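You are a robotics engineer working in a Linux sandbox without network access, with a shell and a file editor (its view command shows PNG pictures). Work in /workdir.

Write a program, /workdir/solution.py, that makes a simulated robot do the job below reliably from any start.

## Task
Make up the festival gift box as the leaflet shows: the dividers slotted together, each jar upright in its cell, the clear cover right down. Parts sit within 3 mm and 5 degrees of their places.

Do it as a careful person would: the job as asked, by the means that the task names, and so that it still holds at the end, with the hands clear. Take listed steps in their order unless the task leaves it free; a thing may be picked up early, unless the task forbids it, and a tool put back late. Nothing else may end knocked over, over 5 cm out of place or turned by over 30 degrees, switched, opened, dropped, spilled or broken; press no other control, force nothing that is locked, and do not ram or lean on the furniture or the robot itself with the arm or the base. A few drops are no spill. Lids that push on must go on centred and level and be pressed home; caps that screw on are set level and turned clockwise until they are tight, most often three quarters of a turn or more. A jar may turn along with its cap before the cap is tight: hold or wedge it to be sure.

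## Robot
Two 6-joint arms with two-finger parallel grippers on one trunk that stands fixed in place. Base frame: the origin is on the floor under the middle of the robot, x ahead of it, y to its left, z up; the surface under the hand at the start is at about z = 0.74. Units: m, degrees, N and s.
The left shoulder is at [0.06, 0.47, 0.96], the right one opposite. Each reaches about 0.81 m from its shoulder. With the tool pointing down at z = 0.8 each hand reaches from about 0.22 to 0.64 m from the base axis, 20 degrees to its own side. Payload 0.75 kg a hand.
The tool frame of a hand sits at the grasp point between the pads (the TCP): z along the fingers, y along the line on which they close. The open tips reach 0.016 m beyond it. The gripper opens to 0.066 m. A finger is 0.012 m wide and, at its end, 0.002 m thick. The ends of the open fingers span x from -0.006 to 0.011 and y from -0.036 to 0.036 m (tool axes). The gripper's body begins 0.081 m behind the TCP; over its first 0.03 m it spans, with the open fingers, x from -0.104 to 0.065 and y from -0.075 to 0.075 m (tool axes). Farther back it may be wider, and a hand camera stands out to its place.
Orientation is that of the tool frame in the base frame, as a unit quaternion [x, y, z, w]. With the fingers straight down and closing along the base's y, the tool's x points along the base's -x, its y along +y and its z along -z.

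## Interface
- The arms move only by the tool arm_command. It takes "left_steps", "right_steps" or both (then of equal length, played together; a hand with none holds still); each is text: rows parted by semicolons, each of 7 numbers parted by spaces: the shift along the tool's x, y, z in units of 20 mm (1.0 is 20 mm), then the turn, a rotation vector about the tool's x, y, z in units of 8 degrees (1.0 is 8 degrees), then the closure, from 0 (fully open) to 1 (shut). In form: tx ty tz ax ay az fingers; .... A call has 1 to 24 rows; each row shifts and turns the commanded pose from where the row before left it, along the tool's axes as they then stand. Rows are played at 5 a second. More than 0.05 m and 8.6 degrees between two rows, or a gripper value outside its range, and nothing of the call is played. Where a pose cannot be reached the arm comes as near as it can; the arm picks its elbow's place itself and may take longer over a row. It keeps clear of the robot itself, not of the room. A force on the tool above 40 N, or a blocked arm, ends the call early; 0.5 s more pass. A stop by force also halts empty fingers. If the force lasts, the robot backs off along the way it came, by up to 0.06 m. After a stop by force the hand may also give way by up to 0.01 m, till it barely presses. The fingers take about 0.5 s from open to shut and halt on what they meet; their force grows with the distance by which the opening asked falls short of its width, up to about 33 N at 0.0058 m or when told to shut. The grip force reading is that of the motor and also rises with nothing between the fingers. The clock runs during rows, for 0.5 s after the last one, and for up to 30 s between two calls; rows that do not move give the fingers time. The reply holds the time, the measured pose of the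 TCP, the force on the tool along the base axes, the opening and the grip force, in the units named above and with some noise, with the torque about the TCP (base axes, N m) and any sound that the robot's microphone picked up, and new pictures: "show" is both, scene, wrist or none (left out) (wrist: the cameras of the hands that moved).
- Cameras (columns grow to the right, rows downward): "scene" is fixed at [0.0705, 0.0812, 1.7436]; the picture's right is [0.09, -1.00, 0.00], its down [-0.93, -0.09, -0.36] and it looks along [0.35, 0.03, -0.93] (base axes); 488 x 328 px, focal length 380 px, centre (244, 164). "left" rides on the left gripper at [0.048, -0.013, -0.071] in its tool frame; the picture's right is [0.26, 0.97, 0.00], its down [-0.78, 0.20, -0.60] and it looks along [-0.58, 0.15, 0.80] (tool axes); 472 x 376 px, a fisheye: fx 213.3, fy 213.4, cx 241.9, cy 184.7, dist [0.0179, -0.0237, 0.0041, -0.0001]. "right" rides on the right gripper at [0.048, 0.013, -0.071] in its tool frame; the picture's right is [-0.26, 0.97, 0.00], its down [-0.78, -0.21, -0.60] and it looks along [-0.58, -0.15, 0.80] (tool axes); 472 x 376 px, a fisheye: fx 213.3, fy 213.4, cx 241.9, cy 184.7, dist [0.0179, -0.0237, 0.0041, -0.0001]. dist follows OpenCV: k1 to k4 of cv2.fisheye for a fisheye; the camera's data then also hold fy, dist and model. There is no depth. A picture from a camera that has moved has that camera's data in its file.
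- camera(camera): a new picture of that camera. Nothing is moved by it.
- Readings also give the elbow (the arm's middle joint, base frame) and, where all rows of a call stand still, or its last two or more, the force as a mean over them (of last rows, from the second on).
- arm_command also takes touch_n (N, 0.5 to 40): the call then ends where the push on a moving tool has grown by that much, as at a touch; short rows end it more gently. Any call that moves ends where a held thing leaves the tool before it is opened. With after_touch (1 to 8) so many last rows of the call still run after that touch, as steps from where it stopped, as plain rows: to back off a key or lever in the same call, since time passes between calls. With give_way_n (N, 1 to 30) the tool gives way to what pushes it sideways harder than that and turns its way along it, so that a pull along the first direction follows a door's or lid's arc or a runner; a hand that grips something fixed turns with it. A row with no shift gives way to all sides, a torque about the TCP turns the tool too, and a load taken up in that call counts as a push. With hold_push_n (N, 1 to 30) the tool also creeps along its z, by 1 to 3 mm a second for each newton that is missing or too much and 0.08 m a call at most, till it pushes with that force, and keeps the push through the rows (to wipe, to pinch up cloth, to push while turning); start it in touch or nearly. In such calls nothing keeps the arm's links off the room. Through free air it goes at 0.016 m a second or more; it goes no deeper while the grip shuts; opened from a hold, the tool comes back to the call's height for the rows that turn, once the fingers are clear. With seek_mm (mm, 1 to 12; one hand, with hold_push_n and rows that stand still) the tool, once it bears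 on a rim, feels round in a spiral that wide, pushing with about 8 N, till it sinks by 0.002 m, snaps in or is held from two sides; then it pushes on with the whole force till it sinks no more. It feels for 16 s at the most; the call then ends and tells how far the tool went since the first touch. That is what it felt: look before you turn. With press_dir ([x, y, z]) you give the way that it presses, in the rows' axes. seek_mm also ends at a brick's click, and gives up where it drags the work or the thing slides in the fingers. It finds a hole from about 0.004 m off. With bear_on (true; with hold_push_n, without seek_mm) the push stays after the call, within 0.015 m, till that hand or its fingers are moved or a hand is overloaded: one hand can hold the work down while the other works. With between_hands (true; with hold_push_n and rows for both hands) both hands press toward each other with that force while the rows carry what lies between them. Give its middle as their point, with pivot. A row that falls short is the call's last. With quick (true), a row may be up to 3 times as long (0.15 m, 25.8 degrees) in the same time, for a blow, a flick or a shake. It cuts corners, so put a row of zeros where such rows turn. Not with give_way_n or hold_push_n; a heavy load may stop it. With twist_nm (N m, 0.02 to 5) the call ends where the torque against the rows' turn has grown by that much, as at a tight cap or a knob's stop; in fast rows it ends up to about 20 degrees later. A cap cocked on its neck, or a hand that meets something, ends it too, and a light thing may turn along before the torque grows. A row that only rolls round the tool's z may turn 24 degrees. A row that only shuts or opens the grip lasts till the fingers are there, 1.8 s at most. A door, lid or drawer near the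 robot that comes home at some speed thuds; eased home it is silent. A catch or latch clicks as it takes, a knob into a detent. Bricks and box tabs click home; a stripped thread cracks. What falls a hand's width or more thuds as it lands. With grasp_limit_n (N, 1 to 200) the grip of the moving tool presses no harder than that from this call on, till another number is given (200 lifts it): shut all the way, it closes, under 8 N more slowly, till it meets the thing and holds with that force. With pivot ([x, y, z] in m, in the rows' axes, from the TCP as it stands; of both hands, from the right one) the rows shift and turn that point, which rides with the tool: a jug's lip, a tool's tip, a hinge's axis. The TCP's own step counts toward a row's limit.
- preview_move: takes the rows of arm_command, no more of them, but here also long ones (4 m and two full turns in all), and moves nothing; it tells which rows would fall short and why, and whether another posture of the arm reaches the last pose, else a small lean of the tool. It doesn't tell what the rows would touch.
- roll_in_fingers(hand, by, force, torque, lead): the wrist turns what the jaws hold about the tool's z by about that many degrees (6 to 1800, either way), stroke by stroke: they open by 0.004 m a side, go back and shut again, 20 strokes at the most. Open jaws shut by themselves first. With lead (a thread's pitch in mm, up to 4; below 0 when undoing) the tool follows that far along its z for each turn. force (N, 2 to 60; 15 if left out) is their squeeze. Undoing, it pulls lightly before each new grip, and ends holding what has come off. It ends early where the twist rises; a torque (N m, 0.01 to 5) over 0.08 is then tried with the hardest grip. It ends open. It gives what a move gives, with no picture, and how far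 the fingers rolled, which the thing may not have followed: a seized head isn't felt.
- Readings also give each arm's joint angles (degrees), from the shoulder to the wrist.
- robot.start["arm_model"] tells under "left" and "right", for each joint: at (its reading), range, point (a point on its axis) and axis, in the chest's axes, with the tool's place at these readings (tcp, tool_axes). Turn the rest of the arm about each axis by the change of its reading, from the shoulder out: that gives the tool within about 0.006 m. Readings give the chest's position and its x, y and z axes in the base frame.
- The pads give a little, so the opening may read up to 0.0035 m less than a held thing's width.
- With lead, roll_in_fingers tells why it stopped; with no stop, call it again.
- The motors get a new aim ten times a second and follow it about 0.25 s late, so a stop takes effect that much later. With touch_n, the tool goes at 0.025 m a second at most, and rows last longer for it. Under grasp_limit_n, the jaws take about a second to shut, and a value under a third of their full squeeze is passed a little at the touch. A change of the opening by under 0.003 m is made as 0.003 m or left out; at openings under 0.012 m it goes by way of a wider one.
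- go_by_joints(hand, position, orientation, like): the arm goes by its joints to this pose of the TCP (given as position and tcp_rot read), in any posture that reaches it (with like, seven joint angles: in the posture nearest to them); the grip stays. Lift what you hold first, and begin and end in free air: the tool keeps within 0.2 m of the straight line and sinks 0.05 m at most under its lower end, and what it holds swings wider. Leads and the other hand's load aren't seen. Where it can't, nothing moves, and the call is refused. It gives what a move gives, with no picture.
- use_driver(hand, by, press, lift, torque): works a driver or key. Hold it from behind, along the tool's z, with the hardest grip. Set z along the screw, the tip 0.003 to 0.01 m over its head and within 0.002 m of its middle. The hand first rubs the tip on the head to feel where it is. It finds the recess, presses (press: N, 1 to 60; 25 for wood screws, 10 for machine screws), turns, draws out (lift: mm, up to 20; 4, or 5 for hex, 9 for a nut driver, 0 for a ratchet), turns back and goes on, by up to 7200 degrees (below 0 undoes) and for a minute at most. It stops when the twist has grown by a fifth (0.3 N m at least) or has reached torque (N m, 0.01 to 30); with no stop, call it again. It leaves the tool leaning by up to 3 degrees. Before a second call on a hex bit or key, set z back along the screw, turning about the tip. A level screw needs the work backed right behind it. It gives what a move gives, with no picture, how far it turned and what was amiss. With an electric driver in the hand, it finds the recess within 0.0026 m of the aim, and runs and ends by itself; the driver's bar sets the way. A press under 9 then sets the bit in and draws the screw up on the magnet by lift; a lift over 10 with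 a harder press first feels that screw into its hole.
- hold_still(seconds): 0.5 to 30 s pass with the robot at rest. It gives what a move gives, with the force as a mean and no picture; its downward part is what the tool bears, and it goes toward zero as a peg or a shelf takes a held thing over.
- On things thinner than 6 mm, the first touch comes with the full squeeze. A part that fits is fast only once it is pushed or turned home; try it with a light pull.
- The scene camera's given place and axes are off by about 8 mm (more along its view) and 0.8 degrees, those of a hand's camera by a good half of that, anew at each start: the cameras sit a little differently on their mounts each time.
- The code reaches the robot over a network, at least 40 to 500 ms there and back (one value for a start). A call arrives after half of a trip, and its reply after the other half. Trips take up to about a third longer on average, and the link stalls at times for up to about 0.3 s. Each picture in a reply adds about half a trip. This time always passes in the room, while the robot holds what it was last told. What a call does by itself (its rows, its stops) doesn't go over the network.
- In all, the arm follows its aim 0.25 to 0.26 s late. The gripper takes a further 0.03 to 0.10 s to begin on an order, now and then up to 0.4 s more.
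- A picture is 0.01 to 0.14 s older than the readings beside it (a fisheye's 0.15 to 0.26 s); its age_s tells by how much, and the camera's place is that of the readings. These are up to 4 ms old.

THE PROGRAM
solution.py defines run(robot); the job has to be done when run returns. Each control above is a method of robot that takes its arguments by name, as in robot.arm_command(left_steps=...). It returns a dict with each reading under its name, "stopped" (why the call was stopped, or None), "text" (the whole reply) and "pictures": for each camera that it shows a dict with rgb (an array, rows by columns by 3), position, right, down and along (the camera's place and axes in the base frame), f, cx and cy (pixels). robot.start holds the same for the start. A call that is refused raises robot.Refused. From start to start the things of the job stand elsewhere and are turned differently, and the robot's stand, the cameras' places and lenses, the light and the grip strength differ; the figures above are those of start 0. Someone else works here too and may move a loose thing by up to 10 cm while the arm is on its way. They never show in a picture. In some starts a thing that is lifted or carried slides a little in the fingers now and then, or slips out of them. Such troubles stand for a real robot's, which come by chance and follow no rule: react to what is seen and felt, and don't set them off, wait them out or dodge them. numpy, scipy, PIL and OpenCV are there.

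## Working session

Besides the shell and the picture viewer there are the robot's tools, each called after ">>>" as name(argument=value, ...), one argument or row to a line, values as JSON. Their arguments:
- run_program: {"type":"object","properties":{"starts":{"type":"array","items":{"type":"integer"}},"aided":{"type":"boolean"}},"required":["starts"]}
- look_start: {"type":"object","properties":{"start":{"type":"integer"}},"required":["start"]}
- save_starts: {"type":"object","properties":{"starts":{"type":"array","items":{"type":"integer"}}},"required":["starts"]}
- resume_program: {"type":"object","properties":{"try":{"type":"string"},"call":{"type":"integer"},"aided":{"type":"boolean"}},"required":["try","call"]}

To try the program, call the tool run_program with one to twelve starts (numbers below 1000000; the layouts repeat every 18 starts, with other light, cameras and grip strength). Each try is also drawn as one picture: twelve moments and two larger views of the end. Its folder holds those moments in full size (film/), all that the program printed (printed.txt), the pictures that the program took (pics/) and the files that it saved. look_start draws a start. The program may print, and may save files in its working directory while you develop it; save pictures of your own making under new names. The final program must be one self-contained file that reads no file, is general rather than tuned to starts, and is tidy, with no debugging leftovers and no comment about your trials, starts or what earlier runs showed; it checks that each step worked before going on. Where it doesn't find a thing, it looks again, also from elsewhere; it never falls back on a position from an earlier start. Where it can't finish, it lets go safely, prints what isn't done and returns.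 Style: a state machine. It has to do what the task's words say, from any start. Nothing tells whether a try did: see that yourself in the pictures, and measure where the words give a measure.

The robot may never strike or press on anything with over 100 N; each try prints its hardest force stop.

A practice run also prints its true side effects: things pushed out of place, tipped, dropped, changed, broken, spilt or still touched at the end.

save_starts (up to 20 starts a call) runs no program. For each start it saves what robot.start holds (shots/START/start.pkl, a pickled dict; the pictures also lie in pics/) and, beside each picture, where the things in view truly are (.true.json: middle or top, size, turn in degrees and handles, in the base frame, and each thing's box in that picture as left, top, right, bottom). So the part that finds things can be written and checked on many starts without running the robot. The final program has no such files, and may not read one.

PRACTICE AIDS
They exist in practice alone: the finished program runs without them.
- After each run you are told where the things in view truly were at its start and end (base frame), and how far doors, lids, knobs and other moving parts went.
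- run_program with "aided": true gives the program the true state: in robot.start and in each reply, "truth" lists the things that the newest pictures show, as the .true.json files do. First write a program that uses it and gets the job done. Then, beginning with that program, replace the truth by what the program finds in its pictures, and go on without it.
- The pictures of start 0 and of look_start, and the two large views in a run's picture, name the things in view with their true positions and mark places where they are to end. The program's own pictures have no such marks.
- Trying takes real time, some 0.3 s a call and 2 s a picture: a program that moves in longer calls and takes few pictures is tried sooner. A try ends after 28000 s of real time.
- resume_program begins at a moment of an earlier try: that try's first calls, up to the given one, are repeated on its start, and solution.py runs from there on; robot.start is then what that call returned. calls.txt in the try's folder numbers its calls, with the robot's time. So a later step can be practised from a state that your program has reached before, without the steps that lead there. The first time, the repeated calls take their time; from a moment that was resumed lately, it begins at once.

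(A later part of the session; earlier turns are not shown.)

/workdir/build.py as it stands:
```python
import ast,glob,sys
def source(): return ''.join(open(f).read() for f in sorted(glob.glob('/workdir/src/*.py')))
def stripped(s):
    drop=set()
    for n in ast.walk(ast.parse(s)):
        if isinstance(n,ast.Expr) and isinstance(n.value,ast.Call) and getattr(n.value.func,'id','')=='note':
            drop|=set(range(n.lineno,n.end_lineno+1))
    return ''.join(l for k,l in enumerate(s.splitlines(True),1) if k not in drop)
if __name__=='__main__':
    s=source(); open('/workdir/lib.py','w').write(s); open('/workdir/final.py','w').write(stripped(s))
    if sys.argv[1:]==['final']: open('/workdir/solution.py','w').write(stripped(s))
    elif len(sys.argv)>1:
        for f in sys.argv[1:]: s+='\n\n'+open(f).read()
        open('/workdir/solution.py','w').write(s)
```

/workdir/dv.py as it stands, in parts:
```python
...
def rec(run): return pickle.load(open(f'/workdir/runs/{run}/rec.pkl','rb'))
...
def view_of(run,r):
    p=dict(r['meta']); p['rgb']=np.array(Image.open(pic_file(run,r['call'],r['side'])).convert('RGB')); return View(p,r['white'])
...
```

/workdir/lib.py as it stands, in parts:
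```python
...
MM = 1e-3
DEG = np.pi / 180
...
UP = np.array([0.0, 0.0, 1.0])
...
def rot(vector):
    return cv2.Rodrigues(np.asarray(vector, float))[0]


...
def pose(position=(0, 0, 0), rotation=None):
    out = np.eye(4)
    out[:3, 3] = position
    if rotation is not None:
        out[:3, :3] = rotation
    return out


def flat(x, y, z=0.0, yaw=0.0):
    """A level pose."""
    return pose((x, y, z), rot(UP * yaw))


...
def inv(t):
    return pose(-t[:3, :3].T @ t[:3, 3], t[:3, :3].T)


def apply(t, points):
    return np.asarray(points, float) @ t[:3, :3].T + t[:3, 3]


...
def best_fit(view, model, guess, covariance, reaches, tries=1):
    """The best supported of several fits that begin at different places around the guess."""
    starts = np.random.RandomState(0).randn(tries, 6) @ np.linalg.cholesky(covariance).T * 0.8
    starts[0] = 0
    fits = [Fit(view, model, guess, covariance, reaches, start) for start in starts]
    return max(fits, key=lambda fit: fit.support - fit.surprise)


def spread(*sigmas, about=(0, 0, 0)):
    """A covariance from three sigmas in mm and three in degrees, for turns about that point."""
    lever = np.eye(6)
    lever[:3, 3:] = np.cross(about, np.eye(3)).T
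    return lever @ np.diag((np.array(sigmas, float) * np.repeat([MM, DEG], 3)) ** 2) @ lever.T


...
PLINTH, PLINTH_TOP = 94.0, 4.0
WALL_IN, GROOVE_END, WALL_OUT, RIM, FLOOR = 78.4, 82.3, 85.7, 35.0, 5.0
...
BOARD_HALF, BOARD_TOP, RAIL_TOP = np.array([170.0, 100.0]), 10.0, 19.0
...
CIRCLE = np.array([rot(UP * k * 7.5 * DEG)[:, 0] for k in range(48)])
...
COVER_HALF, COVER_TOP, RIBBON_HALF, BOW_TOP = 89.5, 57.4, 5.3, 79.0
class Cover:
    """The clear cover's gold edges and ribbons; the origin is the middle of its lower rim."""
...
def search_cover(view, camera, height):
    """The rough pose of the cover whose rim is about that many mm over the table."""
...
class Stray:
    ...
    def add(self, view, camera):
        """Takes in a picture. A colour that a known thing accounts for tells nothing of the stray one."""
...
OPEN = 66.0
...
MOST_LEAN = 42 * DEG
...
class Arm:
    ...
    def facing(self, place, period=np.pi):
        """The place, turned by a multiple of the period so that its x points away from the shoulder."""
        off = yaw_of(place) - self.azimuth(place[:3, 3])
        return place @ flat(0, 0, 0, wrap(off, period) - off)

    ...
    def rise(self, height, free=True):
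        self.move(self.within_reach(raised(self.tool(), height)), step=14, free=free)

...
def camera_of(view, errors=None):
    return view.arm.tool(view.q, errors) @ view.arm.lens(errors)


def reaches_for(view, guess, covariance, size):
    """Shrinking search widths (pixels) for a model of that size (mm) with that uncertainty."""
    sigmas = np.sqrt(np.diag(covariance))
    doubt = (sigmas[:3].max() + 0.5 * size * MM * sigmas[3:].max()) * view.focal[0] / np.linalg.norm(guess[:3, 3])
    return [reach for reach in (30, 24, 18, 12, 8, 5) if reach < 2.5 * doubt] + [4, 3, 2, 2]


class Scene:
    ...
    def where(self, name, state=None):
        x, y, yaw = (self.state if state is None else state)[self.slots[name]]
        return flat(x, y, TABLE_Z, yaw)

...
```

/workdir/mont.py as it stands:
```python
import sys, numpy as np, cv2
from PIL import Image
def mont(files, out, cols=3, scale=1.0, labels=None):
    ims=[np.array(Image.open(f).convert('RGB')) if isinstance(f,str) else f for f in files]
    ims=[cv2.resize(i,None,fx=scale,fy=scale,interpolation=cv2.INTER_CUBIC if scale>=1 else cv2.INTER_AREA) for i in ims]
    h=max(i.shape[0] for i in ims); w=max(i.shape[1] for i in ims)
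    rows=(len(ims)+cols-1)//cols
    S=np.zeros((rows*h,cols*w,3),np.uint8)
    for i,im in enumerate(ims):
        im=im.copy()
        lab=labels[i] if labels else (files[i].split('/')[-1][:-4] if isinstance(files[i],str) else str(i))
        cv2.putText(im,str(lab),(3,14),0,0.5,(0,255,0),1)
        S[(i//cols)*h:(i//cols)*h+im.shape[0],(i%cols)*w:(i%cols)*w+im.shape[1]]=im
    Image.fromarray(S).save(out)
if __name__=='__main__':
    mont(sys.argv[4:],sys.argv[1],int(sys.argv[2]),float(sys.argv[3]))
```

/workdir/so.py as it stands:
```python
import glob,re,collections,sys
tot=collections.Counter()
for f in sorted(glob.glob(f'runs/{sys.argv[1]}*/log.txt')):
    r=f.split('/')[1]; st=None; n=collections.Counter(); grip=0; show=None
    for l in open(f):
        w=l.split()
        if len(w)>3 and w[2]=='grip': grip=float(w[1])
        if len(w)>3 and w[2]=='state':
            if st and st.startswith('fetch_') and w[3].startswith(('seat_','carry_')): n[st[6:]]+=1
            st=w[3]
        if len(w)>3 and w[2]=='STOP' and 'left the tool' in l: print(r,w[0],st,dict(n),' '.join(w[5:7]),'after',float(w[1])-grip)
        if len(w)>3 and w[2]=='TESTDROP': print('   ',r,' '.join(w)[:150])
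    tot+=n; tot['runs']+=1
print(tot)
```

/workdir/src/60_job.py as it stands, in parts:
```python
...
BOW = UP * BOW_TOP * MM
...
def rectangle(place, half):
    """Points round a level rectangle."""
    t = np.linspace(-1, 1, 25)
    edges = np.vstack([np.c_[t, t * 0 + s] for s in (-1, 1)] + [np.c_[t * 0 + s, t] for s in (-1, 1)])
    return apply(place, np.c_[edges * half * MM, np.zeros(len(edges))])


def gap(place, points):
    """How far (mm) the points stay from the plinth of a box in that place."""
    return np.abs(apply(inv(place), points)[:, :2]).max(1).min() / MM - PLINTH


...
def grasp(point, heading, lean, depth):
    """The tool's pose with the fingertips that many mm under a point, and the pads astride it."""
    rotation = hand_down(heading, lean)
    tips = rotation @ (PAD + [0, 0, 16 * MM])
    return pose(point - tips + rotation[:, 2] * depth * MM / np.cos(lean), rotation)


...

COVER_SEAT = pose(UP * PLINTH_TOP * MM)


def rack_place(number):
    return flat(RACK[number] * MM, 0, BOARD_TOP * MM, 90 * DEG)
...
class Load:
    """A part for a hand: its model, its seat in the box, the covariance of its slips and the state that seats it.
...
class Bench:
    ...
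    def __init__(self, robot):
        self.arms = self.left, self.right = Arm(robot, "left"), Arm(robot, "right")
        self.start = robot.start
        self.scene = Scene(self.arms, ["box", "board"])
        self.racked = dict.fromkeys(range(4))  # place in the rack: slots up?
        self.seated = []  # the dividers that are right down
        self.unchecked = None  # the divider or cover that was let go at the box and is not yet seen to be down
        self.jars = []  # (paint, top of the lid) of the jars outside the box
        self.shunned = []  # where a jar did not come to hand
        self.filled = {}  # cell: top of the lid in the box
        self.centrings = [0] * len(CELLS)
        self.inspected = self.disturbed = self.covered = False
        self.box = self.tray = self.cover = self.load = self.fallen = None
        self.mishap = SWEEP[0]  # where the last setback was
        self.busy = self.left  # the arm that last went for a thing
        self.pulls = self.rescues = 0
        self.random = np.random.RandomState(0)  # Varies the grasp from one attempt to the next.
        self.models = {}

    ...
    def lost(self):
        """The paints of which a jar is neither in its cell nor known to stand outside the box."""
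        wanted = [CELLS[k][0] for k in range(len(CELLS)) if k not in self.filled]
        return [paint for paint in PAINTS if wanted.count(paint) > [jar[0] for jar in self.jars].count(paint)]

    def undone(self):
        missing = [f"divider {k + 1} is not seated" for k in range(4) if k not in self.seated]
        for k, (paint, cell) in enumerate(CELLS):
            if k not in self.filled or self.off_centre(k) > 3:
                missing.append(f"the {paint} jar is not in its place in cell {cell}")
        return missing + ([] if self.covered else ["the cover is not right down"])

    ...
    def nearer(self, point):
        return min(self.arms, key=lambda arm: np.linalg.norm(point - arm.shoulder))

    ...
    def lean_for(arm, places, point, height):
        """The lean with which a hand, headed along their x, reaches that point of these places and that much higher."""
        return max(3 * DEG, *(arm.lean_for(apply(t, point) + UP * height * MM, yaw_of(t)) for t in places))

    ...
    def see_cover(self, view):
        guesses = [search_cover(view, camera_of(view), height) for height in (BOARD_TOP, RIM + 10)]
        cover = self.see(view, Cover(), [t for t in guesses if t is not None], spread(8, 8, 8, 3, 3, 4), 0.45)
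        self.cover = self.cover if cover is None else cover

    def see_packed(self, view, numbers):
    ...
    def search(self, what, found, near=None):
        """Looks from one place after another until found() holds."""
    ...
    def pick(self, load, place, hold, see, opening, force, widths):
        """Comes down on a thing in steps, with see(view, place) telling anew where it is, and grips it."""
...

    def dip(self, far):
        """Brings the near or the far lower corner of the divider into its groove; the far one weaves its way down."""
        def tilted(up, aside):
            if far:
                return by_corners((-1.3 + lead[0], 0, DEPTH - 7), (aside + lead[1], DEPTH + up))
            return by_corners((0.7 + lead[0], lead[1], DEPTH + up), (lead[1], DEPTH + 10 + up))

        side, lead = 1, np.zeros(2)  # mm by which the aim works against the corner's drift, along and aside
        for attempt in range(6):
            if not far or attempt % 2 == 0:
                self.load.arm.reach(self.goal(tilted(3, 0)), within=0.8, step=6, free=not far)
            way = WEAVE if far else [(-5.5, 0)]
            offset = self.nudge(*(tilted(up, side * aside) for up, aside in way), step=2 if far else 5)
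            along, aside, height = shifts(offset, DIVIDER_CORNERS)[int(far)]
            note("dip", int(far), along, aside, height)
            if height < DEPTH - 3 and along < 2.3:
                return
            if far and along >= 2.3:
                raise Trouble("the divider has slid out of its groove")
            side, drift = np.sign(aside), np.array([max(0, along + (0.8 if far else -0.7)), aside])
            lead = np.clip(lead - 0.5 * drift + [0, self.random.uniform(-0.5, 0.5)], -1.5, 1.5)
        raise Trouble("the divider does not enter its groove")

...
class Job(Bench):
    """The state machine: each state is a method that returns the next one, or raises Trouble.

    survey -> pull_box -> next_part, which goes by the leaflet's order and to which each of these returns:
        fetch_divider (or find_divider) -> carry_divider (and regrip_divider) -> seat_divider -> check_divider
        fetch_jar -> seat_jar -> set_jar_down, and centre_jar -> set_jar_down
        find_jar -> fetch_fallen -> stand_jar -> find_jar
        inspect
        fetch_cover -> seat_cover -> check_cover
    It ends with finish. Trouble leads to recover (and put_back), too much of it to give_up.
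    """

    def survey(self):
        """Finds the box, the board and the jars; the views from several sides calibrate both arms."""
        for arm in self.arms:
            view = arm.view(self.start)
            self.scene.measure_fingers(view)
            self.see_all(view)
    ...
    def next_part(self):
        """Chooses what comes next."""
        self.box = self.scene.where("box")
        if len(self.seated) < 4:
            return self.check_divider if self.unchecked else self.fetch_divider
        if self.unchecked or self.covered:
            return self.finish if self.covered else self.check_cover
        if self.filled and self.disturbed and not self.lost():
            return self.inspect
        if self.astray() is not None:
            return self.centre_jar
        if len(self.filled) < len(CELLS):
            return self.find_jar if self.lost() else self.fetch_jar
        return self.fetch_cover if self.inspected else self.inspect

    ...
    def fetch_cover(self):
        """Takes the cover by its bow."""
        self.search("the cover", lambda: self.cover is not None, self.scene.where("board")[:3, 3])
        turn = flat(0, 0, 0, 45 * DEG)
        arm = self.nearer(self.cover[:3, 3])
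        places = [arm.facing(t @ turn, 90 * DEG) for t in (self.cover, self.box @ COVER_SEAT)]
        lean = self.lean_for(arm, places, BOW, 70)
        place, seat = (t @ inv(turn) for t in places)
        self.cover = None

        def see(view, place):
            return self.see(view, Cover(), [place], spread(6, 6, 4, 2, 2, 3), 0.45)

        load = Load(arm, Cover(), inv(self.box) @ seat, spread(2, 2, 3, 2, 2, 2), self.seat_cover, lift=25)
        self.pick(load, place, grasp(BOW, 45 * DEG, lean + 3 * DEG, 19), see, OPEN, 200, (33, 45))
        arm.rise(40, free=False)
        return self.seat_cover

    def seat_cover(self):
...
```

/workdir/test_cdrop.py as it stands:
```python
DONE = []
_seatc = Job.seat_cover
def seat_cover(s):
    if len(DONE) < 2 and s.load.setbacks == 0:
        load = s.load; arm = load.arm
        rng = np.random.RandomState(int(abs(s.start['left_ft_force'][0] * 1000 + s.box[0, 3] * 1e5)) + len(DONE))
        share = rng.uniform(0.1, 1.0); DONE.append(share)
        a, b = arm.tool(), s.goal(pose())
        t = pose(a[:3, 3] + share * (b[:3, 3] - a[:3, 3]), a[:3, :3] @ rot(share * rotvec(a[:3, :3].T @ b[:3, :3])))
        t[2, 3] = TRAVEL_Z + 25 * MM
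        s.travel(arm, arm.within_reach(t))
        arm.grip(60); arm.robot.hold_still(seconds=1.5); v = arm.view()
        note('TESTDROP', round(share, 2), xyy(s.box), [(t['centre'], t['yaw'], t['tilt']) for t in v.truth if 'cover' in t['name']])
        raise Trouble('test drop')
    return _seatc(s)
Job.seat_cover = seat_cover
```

View /workdir/v/a.png

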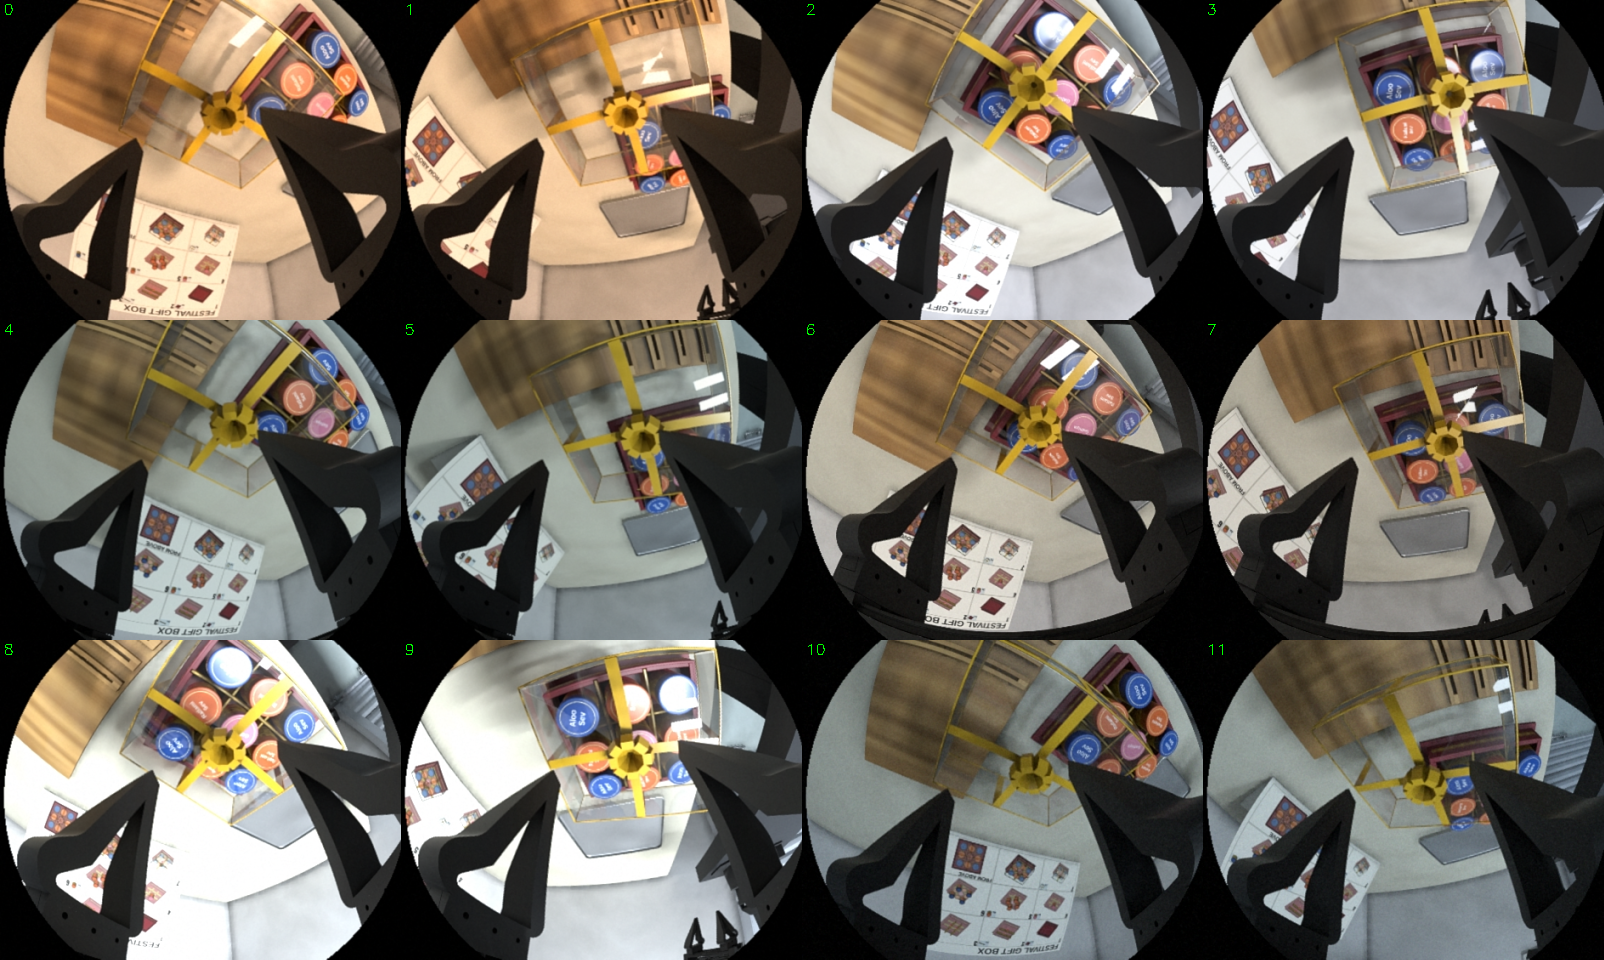

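```bash
cd /workdir && python3 build.py && cat > c3.py <<'E'
from dv import *
import sys
def fit(view, model, guesses, covariance, tries=4):
    return [best_fit(view, model, t, covariance, reaches_for(view, t, covariance, 60), tries) for t in guesses]
TOP=UP*COVER_TOP*MM
def old(v,cam):
    g=[search_cover(v,cam,h) for h in (BOARD_TOP,RIM+10)]
    return fit(v,Cover(),[inv(cam)@t for t in g if t is not None],spread(8,8,8,3,3,4))
def tilts(n,a):
    return [pose(TOP,rot(CIRCLE[k*48//n]*a*DEG))@pose(-TOP) for k in range(n)]
def new1(v,cam):
    g=search_cover(v,cam,30)
    if g is None: return []
    return fit(v,Cover(),[inv(cam)@g@t for t in [pose()]+tilts(6,14)],spread(6,6,10,5,5,4,about=TOP),4)
def new2(v,cam):
    g=search_cover(v,cam,30)
    if g is None: return []
    return fit(v,Cover(),[inv(cam)@g@t for t in [pose()]+tilts(8,14)],spread(6,6,10,5,5,4,about=TOP),2)
def new3(v,cam):
    g=search_cover(v,cam,30)
    if g is None: return []
    return fit(v,Cover(),[inv(cam)@g],spread(6,6,10,12,12,4,about=TOP),16)
tot={}
for run in sorted(glob.glob('runs/042*')):
    r=run.split('/')[1]
    drops=[int(l.split()[0]) for l in open(run+'/log.txt') if 'TESTDROP' in l]
    R=rec(r)
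    for d in drops:
        seen=set()
        for e in R:
            if e['call']>d and e['call'] not in seen and len(seen)<3:
                seen.add(e['call']); T=[t for t in e['truth'] if 'cover' in t['name']]
                if not T: continue
                v=view_of(r,e); cam=e['camera']; line=f"{r[9:]} {e['call']} tilt {T[0]['tilt']:2d} z {T[0]['centre'][2]:.3f}"
                for f in (old,new1,new2,new3):
                    t0=time.time(); fs=f(v,cam); dt=time.time()-t0
                    if not fs: line+=' | none'; continue
                    b=max(fs,key=lambda x:x.support-x.surprise); P=cam@b.pose
                    c=apply(P,UP*0.0395); err=np.linalg.norm(c-T[0]['centre'])/MM; tl=np.arccos(P[2,2])/DEG
                    line+=f' | sh {b.share:.2f} e {err:4.1f} t {tl:4.1f} {dt:.1f}s'
                print(line,flush=True)
E
python3 c3.py
```

```text
1004 447 tilt  8 z 0.806 | sh 0.67 e  5.3 t  7.8 0.6s | sh 0.69 e  5.3 t  7.9 1.0s | sh 0.68 e  5.4 t  7.9 0.7s | sh 0.69 e  5.4 t  7.9 0.7s
1004 449 tilt  8 z 0.806 | sh 0.58 e  5.9 t  7.8 0.6s | sh 0.60 e  6.0 t  8.0 1.0s | sh 0.59 e  6.0 t  8.0 0.7s | sh 0.59 e  5.9 t  7.9 0.7s
1004 451 tilt  8 z 0.806 | sh 0.70 e  6.7 t  7.7 0.6s | sh 0.70 e  6.7 t  7.7 1.1s | sh 0.70 e  6.7 t  7.7 0.8s | sh 0.70 e  6.7 t  7.7 0.8s
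2001 478 tilt 19 z 0.806 | sh 0.32 e 23.3 t  0.7 0.6s | sh 0.79 e 12.1 t 18.6 1.2s | sh 0.79 e 12.1 t 18.6 0.8s | sh 0.79 e 12.1 t 18.6 0.7s
2001 480 tilt 19 z 0.806 | sh 0.31 e 16.3 t  4.6 0.6s | sh 0.68 e 10.9 t 19.0 1.0s | sh 0.68 e 10.9 t 19.0 0.7s | sh 0.68 e 10.9 t 19.0 0.7s
2001 482 tilt 19 z 0.806 | sh 0.38 e 27.0 t 10.8 0.6s | sh 0.80 e 12.2 t 18.5 1.1s | sh 0.79 e 12.2 t 18.5 0.8s | sh 0.80 e 12.2 t 18.5 0.8s
2002 456 tilt 13 z 0.814 | sh 0.77 e  3.4 t 12.3 0.6s | sh 0.76 e  3.4 t 12.5 1.0s | sh 0.76 e  3.4 t 12.5 0.7s | sh 0.76 e  3.4 t 12.4 0.7s
2002 458 tilt 13 z 0.814 | sh 0.65 e  3.4 t 12.0 0.6s | sh 0.66 e  3.5 t 12.3 1.0s | sh 0.66 e  3.5 t 12.3 0.7s | sh 0.65 e  3.5 t 12.2 0.7s
2002 460 tilt 13 z 0.814 | sh 0.75 e  4.4 t 12.3 0.6s | sh 0.75 e  4.3 t 12.3 1.0s | sh 0.75 e  4.3 t 12.3 0.7s | sh 0.75 e  4.3 t 12.3 0.7s
2005 490 tilt  3 z 0.794 | sh 0.77 e  3.8 t  2.9 0.6s | sh 0.77 e  3.8 t  2.9 0.9s | sh 0.77 e  3.8 t  2.9 0.7s | sh 0.77 e  3.8 t  2.9 0.7s
2005 492 tilt  3 z 0.794 | sh 0.75 e  3.9 t  2.6 0.5s | sh 0.74 e  3.8 t  2.7 0.9s | sh 0.74 e  3.8 t  2.7 0.7s | sh 0.51 e 12.1 t  8.2 0.7s
2005 494 tilt  3 z 0.794 | sh 0.81 e  3.8 t  2.8 0.6s | sh 0.80 e  3.7 t  2.9 1.0s | sh 0.80 e  3.7 t  2.9 0.7s | sh 0.80 e  3.7 t  2.9 0.7s
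2005 516 tilt  9 z 0.810 | sh 0.66 e  4.6 t  8.5 0.5s | sh 0.66 e  4.7 t  8.6 0.9s | sh 0.65 e  4.8 t  8.6 0.7s | sh 0.66 e  4.7 t  8.6 0.7s
2005 518 tilt  9 z 0.810 | sh 0.62 e  4.4 t  8.2 0.5s | sh 0.63 e  4.3 t  8.5 0.9s | sh 0.63 e  4.2 t  8.5 0.7s | sh 0.63 e  4.3 t  8.4 0.7s
2005 520 tilt  9 z 0.810 | sh 0.79 e  4.8 t  8.5 0.6s | sh 0.80 e  4.9 t  8.5 1.0s | sh 0.80 e  4.9 t  8.5 0.7s | sh 0.80 e  4.9 t  8.5 0.7s
2009 494 tilt 12 z 0.811 | sh 0.83 e  3.2 t 11.9 0.6s | sh 0.81 e  3.2 t 12.0 1.0s | sh 0.81 e  3.2 t 12.0 0.7s | sh 0.81 e  3.2 t 12.0 0.7s
2009 496 tilt 12 z 0.811 | sh 0.75 e  2.6 t 11.9 0.6s | sh 0.74 e  2.6 t 12.0 1.0s | sh 0.75 e  2.6 t 12.0 0.7s | sh 0.75 e  2.6 t 12.0 0.7s
2009 498 tilt 12 z 0.811 | sh 0.75 e  3.5 t 11.9 0.6s | sh 0.75 e  3.5 t 12.0 1.0s | sh 0.75 e  3.5 t 12.0 0.7s | sh 0.75 e  3.5 t 12.0 0.8s
2015 598 tilt  3 z 0.794 | sh 0.70 e  6.7 t  2.9 0.6s | sh 0.69 e  6.7 t  3.0 1.2s | sh 0.68 e  6.6 t  3.0 0.8s | sh 0.70 e  6.7 t  3.0 0.7s
2015 600 tilt  3 z 0.794 | sh 0.75 e  5.1 t  3.1 0.6s | sh 0.74 e  4.8 t  3.3 1.1s | sh 0.74 e  4.8 t  3.3 0.8s | sh 0.74 e  4.8 t  3.3 0.7s
2015 602 tilt  3 z 0.794 | sh 0.78 e  4.9 t  3.0 0.6s | sh 0.79 e  4.9 t  3.0 1.1s | sh 0.78 e  4.9 t  3.0 0.8s | sh 0.78 e  4.9 t  3.0 0.7s
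2015 626 tilt 13 z 0.813 | sh 0.69 e  4.8 t 13.5 0.5s | sh 0.69 e  4.8 t 13.6 0.9s | sh 0.68 e  4.8 t 13.6 0.7s | sh 0.69 e  4.8 t 13.6 0.7s
2015 628 tilt 13 z 0.813 | sh 0.35 e 28.0 t  4.5 0.5s | sh 0.71 e  4.2 t 13.5 0.9s | sh 0.71 e  4.2 t 13.5 0.7s | sh 0.71 e  4.2 t 13.5 0.7s
2015 630 tilt 13 z 0.813 | sh 0.68 e  4.8 t 13.6 0.5s | sh 0.69 e  4.8 t 13.7 0.9s | sh 0.69 e  4.8 t 13.7 0.6s | sh 0.69 e  4.8 t 13.7 0.7s
2029 488 tilt 17 z 0.825 | sh 0.34 e 42.2 t  3.2 0.5s | sh 0.77 e  4.5 t 16.7 0.9s | sh 0.77 e  4.5 t 16.7 0.7s | sh 0.77 e  4.5 t 16.7 0.7s
2029 490 tilt 17 z 0.825 | sh 0.41 e  8.0 t  5.7 0.5s | sh 0.78 e  4.3 t 16.8 0.9s | sh 0.77 e  4.3 t 16.9 0.7s | sh 0.78 e  4.3 t 16.8 0.7s
2029 492 tilt 17 z 0.825 | sh 0.75 e  4.2 t 16.6 0.5s | sh 0.76 e  4.1 t 16.7 0.9s | sh 0.76 e  4.1 t 16.7 0.7s | sh 0.76 e  4.1 t 16.7 0.7s
2029 515 tilt 13 z 0.812 | sh 0.80 e  5.5 t 12.7 0.5s | sh 0.80 e  5.5 t 12.9 0.9s | sh 0.79 e  5.5 t 12.9 0.7s | sh 0.79 e  5.5 t 12.9 0.7s
2029 517 tilt 13 z 0.812 | sh 0.80 e  4.4 t 13.1 0.5s | sh 0.80 e  4.4 t 13.2 0.9s | sh 0.80 e  4.4 t 13.2 0.7s | sh 0.80 e  4.4 t 13.2 0.7s
2029 519 tilt 13 z 0.812 | sh 0.70 e  5.1 t 12.7 0.5s | sh 0.72 e  5.1 t 12.8 0.9s | sh 0.72 e  5.2 t 12.8 0.6s | sh 0.71 e  5.2 t 12.8 0.7s
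2031 534 tilt  8 z 0.805 | sh 0.66 e  4.9 t  7.3 0.5s | sh 0.66 e  4.8 t  7.4 1.0s | sh 0.65 e  4.8 t  7.3 0.7s | sh 0.66 e  4.9 t  7.4 0.7s
2031 536 tilt  8 z 0.805 | sh 0.62 e  4.9 t  7.1 0.5s | sh 0.64 e  4.6 t  7.3 1.0s | sh 0.64 e  4.6 t  7.3 0.7s | sh 0.62 e  4.6 t  7.3 0.7s
2031 538 tilt  8 z 0.805 | sh 0.77 e  5.4 t  7.0 0.5s | sh 0.78 e  5.3 t  7.1 1.0s | sh 0.78 e  5.3 t  7.1 0.7s | sh 0.78 e  5.3 t  7.1 0.7s
2031 560 tilt 12 z 0.814 | sh 0.66 e  5.0 t 11.8 0.5s | sh 0.66 e  5.1 t 11.9 0.9s | sh 0.66 e  5.1 t 11.9 0.7s | sh 0.66 e  5.1 t 11.9 0.7s
2031 562 tilt 12 z 0.814 | sh 0.45 e  6.8 t  5.1 0.5s | sh 0.67 e  4.6 t 12.0 0.9s | sh 0.67 e  4.6 t 11.9 0.6s | sh 0.68 e  4.6 t 11.9 0.7s
2031 564 tilt 12 z 0.814 | sh 0.70 e  5.5 t 11.4 0.5s | sh 0.69 e  5.5 t 11.5 0.9s | sh 0.69 e  5.5 t 11.5 0.7s | sh 0.70 e  5.5 t 11.5 0.7s
2037 488 tilt 19 z 0.817 | sh 0.26 e 32.6 t  5.4 0.5s | sh 0.73 e 12.0 t 19.1 0.9s | sh 0.73 e 12.0 t 19.1 0.7s | sh 0.73 e 12.0 t 19.1 0.7s
2037 490 tilt 19 z 0.817 | sh 0.42 e 18.9 t  3.5 0.5s | sh 0.70 e 11.3 t 19.4 0.9s | sh 0.71 e 11.4 t 19.4 0.6s | sh 0.71 e 11.3 t 19.4 0.7s
2037 492 tilt 19 z 0.817 | sh 0.24 e 21.8 t  0.8 0.5s | sh 0.75 e 12.1 t 19.2 0.9s | sh 0.75 e 12.1 t 19.2 0.6s | sh 0.75 e 12.1 t 19.2 0.7s
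```

```bash
cd /workdir && python3 so.py 0 | grep -v TESTDROP | cut -c1-140
```

```text
016_start6 492 seat_cover {'divider': 4, 'jar': 9, 'cover': 1} row 6 after 4.0
019_start23 300 seat_jar {'divider': 4, 'jar': 2} row 6 after 5.0
019_start23 379 seat_jar {'divider': 4, 'jar': 5} row 6 after 4.0
019_start6 558 seat_cover {'divider': 4, 'jar': 9, 'cover': 1} row 13 after 7.0
022_start204 389 seat_jar {'divider': 4, 'jar': 7} row 20 after 8.0
022_start205 227 seat_jar {'divider': 4, 'jar': 2} row 6 after 5.0
022_start205 378 seat_jar {'divider': 4, 'jar': 8} row 8 after 5.0
023_start3 609 stand_jar {'divider': 4, 'jar': 11} row 8 after 6.0
027_start1 300 stand_jar {'divider': 4, 'jar': 2} row 7 after 7.0
027_start7 197 seat_jar {'divider': 4, 'jar': 1} row 8 after 5.0
028_start13 274 fetch_fallen {'divider': 4, 'jar': 2} row 7 after 2.0
028_start14 87 seat_divider {'divider': 2} row 6 after 4.0
032_start223 479 fetch_cover {'divider': 4, 'jar': 9} row 9 after 3.0
033_start233 540 stand_jar {'divider': 4, 'jar': 8} row 7 after 7.0
033_start236 352 stand_jar {'divider': 4, 'jar': 5} row 13 after 9.0
033_start237 516 seat_jar {'divider': 4, 'jar': 6} row 6 after 5.0
033_start238 465 seat_jar {'divider': 4, 'jar': 7} row 6 after 4.0
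033_start239 88 seat_divider {'divider': 2} row 6 after 5.0
042_start2001 446 fetch_cover {'divider': 4, 'jar': 9} row 8 after 3.0
042_start2005 313 seat_jar {'divider': 4, 'jar': 4} row 14 after 7.0
042_start2009 464 seat_cover {'divider': 4, 'jar': 9, 'cover': 1} row 12 after 7.0
042_start2015 39 carry_divider {'divider': 1} row 6 after 4.0
042_start2016 40 carry_divider {'divider': 1} row 9 after 5.0
042_start2037 458 seat_cover {'divider': 4, 'jar': 9, 'cover': 1} row 7 after 5.0
Counter({'jar': 919, 'divider': 619, 'runs': 162, 'cover': 87})
```

```bash
cd /workdir && cp -r src src_042 && python3 - <<'E'
import re
p='src/60_job.py'; s=open(p).read()
def rep(a,b):
    global s
    assert s.count(a)==1,(s.count(a),a)
    s=s.replace(a,b)
rep("""COVER_SEAT = pose(UP * PLINTH_TOP * MM)
""","""COVER_SEAT = pose(UP * PLINTH_TOP * MM)
KNOT = UP * COVER_TOP * MM
COVER_TILTS = [pose(KNOT, rot(axis * 14 * DEG)) @ pose(-KNOT) for axis in [0 * UP, *CIRCLE[::8]]]
""")
rep("""        self.box = self.tray = self.cover = self.load = self.fallen = None
""","""        self.box = self.tray = self.cover = self.load = self.fallen = None
        self.cover_home = None  # where the cover was first taken from
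""")
rep("""        guesses = [search_cover(view, camera_of(view), height) for height in (BOARD_TOP, RIM + 10)]
        cover = self.see(view, Cover(), [t for t in guesses if t is not None], spread(8, 8, 8, 3, 3, 4), 0.45)
        self.cover = self.cover if cover is None else cover
""","""        \"\"\"Once the cover has been lifted, it may also lie askew on the box.\"\"\"
        ways = [(BOARD_TOP, [pose()])] + ([] if self.cover_home is None else [(RIM - 5, COVER_TILTS)])
        places = [(search_cover(view, camera_of(view), height), tilts) for height, tilts in ways]
        guesses = [place @ tilt for place, tilts in places if place is not None for tilt in tilts]
        cover = self.see(view, Cover(), guesses, spread(7, 7, 9, 4, 4, 4, about=KNOT), 0.45)
        self.cover = self.cover if cover is None else cover
""")
rep("""    def dip(self, far):
""","""    def pick_cover(self, goal, state):
        \"\"\"Takes the cover by its bow with a hand that also reaches the goal; returns the goal as the hand faces it.\"\"\"
        def see(view, place):
            return self.see(view, Cover(), [place], spread(6, 6, 4, 2, 2, 3, about=KNOT), 0.45)

        arm, turn = self.nearer((self.cover + goal)[:3, 3] / 2), flat(0, 0, 0, 45 * DEG)
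        places = [arm.facing(t @ turn, 90 * DEG) for t in (self.cover, goal)]
        lean = self.lean_for(arm, places, BOW, 70) + max(0, -places[0][2, 0])
        place, goal = (t @ inv(turn) for t in places)
        load = Load(arm, Cover(), inv(self.box) @ goal, spread(2, 2, 3, 2, 2, 2), state,
                    lift=25 + COVER_HALF * np.abs(place[2, :2]).sum())
        self.cover = None
        self.pick(load, place, grasp(BOW, 45 * DEG, min(lean, MOST_LEAN) + 3 * DEG, 19), see, OPEN, 200, (33, 45))
        return goal

    def dip(self, far):
""")
rep("""        self.search("the cover", lambda: self.cover is not None, self.scene.where("board")[:3, 3])
        turn = flat(0, 0, 0, 45 * DEG)
        arm = self.nearer(self.cover[:3, 3])
        places = [arm.facing(t @ turn, 90 * DEG) for t in (self.cover, self.box @ COVER_SEAT)]
        lean = self.lean_for(arm, places, BOW, 70)
        place, seat = (t @ inv(turn) for t in places)
        self.cover = None

        def see(view, place):
            return self.see(view, Cover(), [place], spread(6, 6, 4, 2, 2, 3), 0.45)

        load = Load(arm, Cover(), inv(self.box) @ seat, spread(2, 2, 3, 2, 2, 2), self.seat_cover, lift=25)
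        self.pick(load, place, grasp(BOW, 45 * DEG, lean + 3 * DEG, 19), see, OPEN, 200, (33, 45))
        arm.rise(40, free=False)
        return self.seat_cover
""","""        self.search("the cover", lambda: self.cover is not None, self.scene.where("board")[:3, 3])
        self.pick_cover(self.box @ COVER_SEAT, self.seat_cover)
        self.cover_home = self.load.origin if self.cover_home is None else self.cover_home
        self.load.arm.rise(40, free=False)
        return self.seat_cover

    def uncover(self):
        \"\"\"Finds the cover after a mishap, and takes it back to the board if it lies on the box.\"\"\"
        self.search("the cover", lambda: self.cover is not None, self.mishap)
        if not self.cover_in_way():
            return self.next_part
        home = self.pick_cover(self.cover_home, self.put_back)
        self.load.origin = home
        self.load.arm.rise(40, free=False)
        return self.put_back
""")
rep("""        \"\"\"Takes the cover by its bow.\"\"\"
        self.search""","""        \"\"\"Takes up the cover.\"\"\"
        self.search""")
rep("""        if self.filled and self.disturbed and not self.lost():
""","""        if self.cover_in_way():
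            return self.uncover
        if self.filled and self.disturbed and not self.lost():
""")
rep("""    def undone(self):
""","""    def cover_in_way(self):
        \"\"\"Whether the cover may lie on the box.\"\"\"
        return self.cover_home is not None and (self.cover is None or gap(self.box, rectangle(self.cover, COVER_HALF)) < 0)

    def undone(self):
""")
rep("""        fetch_cover -> seat_cover -> check_cover
""","""        fetch_cover -> seat_cover -> check_cover, and uncover -> put_back
""")
open(p,'w').write(s)
E
python3 build.py dbg.py test_cdrop.py && python3 lint.py; cat build.py; cat skip.py; grep -n "TESTDROP" runs/042*/log.txt | cut -c1-70; tail -3 runs/042_start2001/calls.txt
```

```text
unused local search_board _before
unused local masks view
undefined []
long 1323 return self.cover_home is not None and (self.cover is None o
import ast,glob,sys
def source(): return ''.join(open(f).read() for f in sorted(glob.glob('/workdir/src/*.py')))
def stripped(s):
    drop=set()
    for n in ast.walk(ast.parse(s)):
        if isinstance(n,ast.Expr) and isinstance(n.value,ast.Call) and getattr(n.value.func,'id','')=='note':
            drop|=set(range(n.lineno,n.end_lineno+1))
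    return ''.join(l for k,l in enumerate(s.splitlines(True),1) if k not in drop)
if __name__=='__main__':
    s=source(); open('/workdir/lib.py','w').write(s); open('/workdir/final.py','w').write(stripped(s))
    if sys.argv[1:]==['final']: open('/workdir/solution.py','w').write(stripped(s))
    elif len(sys.argv)>1:
        for f in sys.argv[1:]: s+='\n\n'+open(f).read()
        open('/workdir/solution.py','w').write(s)
_init = Job.__init__
def init(s, robot):
    _init(s, robot); s.seated = [0, 1, 2, 3]
Job.__init__ = init
runs/042_start1004/log.txt:793:443 734 TESTDROP 0.67 [335.7  33.2 740.
runs/042_start2001/log.txt:832:474 777 TESTDROP 0.84 [357.3  41.4 740.
runs/042_start2002/log.txt:791:452 764 TESTDROP 0.54 [347.6  20.3 740.
runs/042_start2005/log.txt:857:486 990 TESTDROP 0.14 [338.   33.8 740.
runs/042_start2005/log.txt:901:512 1057 TESTDROP 0.73 [338.   34.1 740
runs/042_start2009/log.txt:849:490 1021 TESTDROP 0.94 [394.4  39.3 740
runs/042_start2015/log.txt:1053:594 1039 TESTDROP 0.25 [411.5  86.1 74
runs/042_start2015/log.txt:1099:622 1104 TESTDROP 0.35 [411.7  86.6 74
runs/042_start2029/log.txt:847:484 771 TESTDROP 0.88 [359.   37.5 740.
runs/042_start2029/log.txt:891:511 829 TESTDROP 0.82 [359.   38.1 740.
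runs/042_start2031/log.txt:896:530 957 TESTDROP 0.38 [413.7  34.5 740.
runs/042_start2031/log.txt:939:556 1018 TESTDROP 0.18 [413.3  34.7 740
runs/042_start2037/log.txt:850:484 932 TESTDROP 0.9 [353.2  34.6 740. 
728 1409.7 s arm_command
729 1411.2 s arm_command
730 1416.4 s arm_command
```

```bash
cd /workdir && python3 - <<'E'
p='src/60_job.py'; s=open(p).read()
a="""        return self.cover_home is not None and (self.cover is None or gap(self.box, rectangle(self.cover, COVER_HALF)) < 0)
"""
b="""        if self.cover_home is None:
            return False
        return self.cover is None or gap(self.box, rectangle(self.cover, COVER_HALF)) < 0
"""
assert a in s; open(p,'w').write(s.replace(a,b))
E
python3 build.py dbg.py test_cdrop.py && python3 lint.py
```

```text
unused local search_board _before
unused local masks view
undefined []
```

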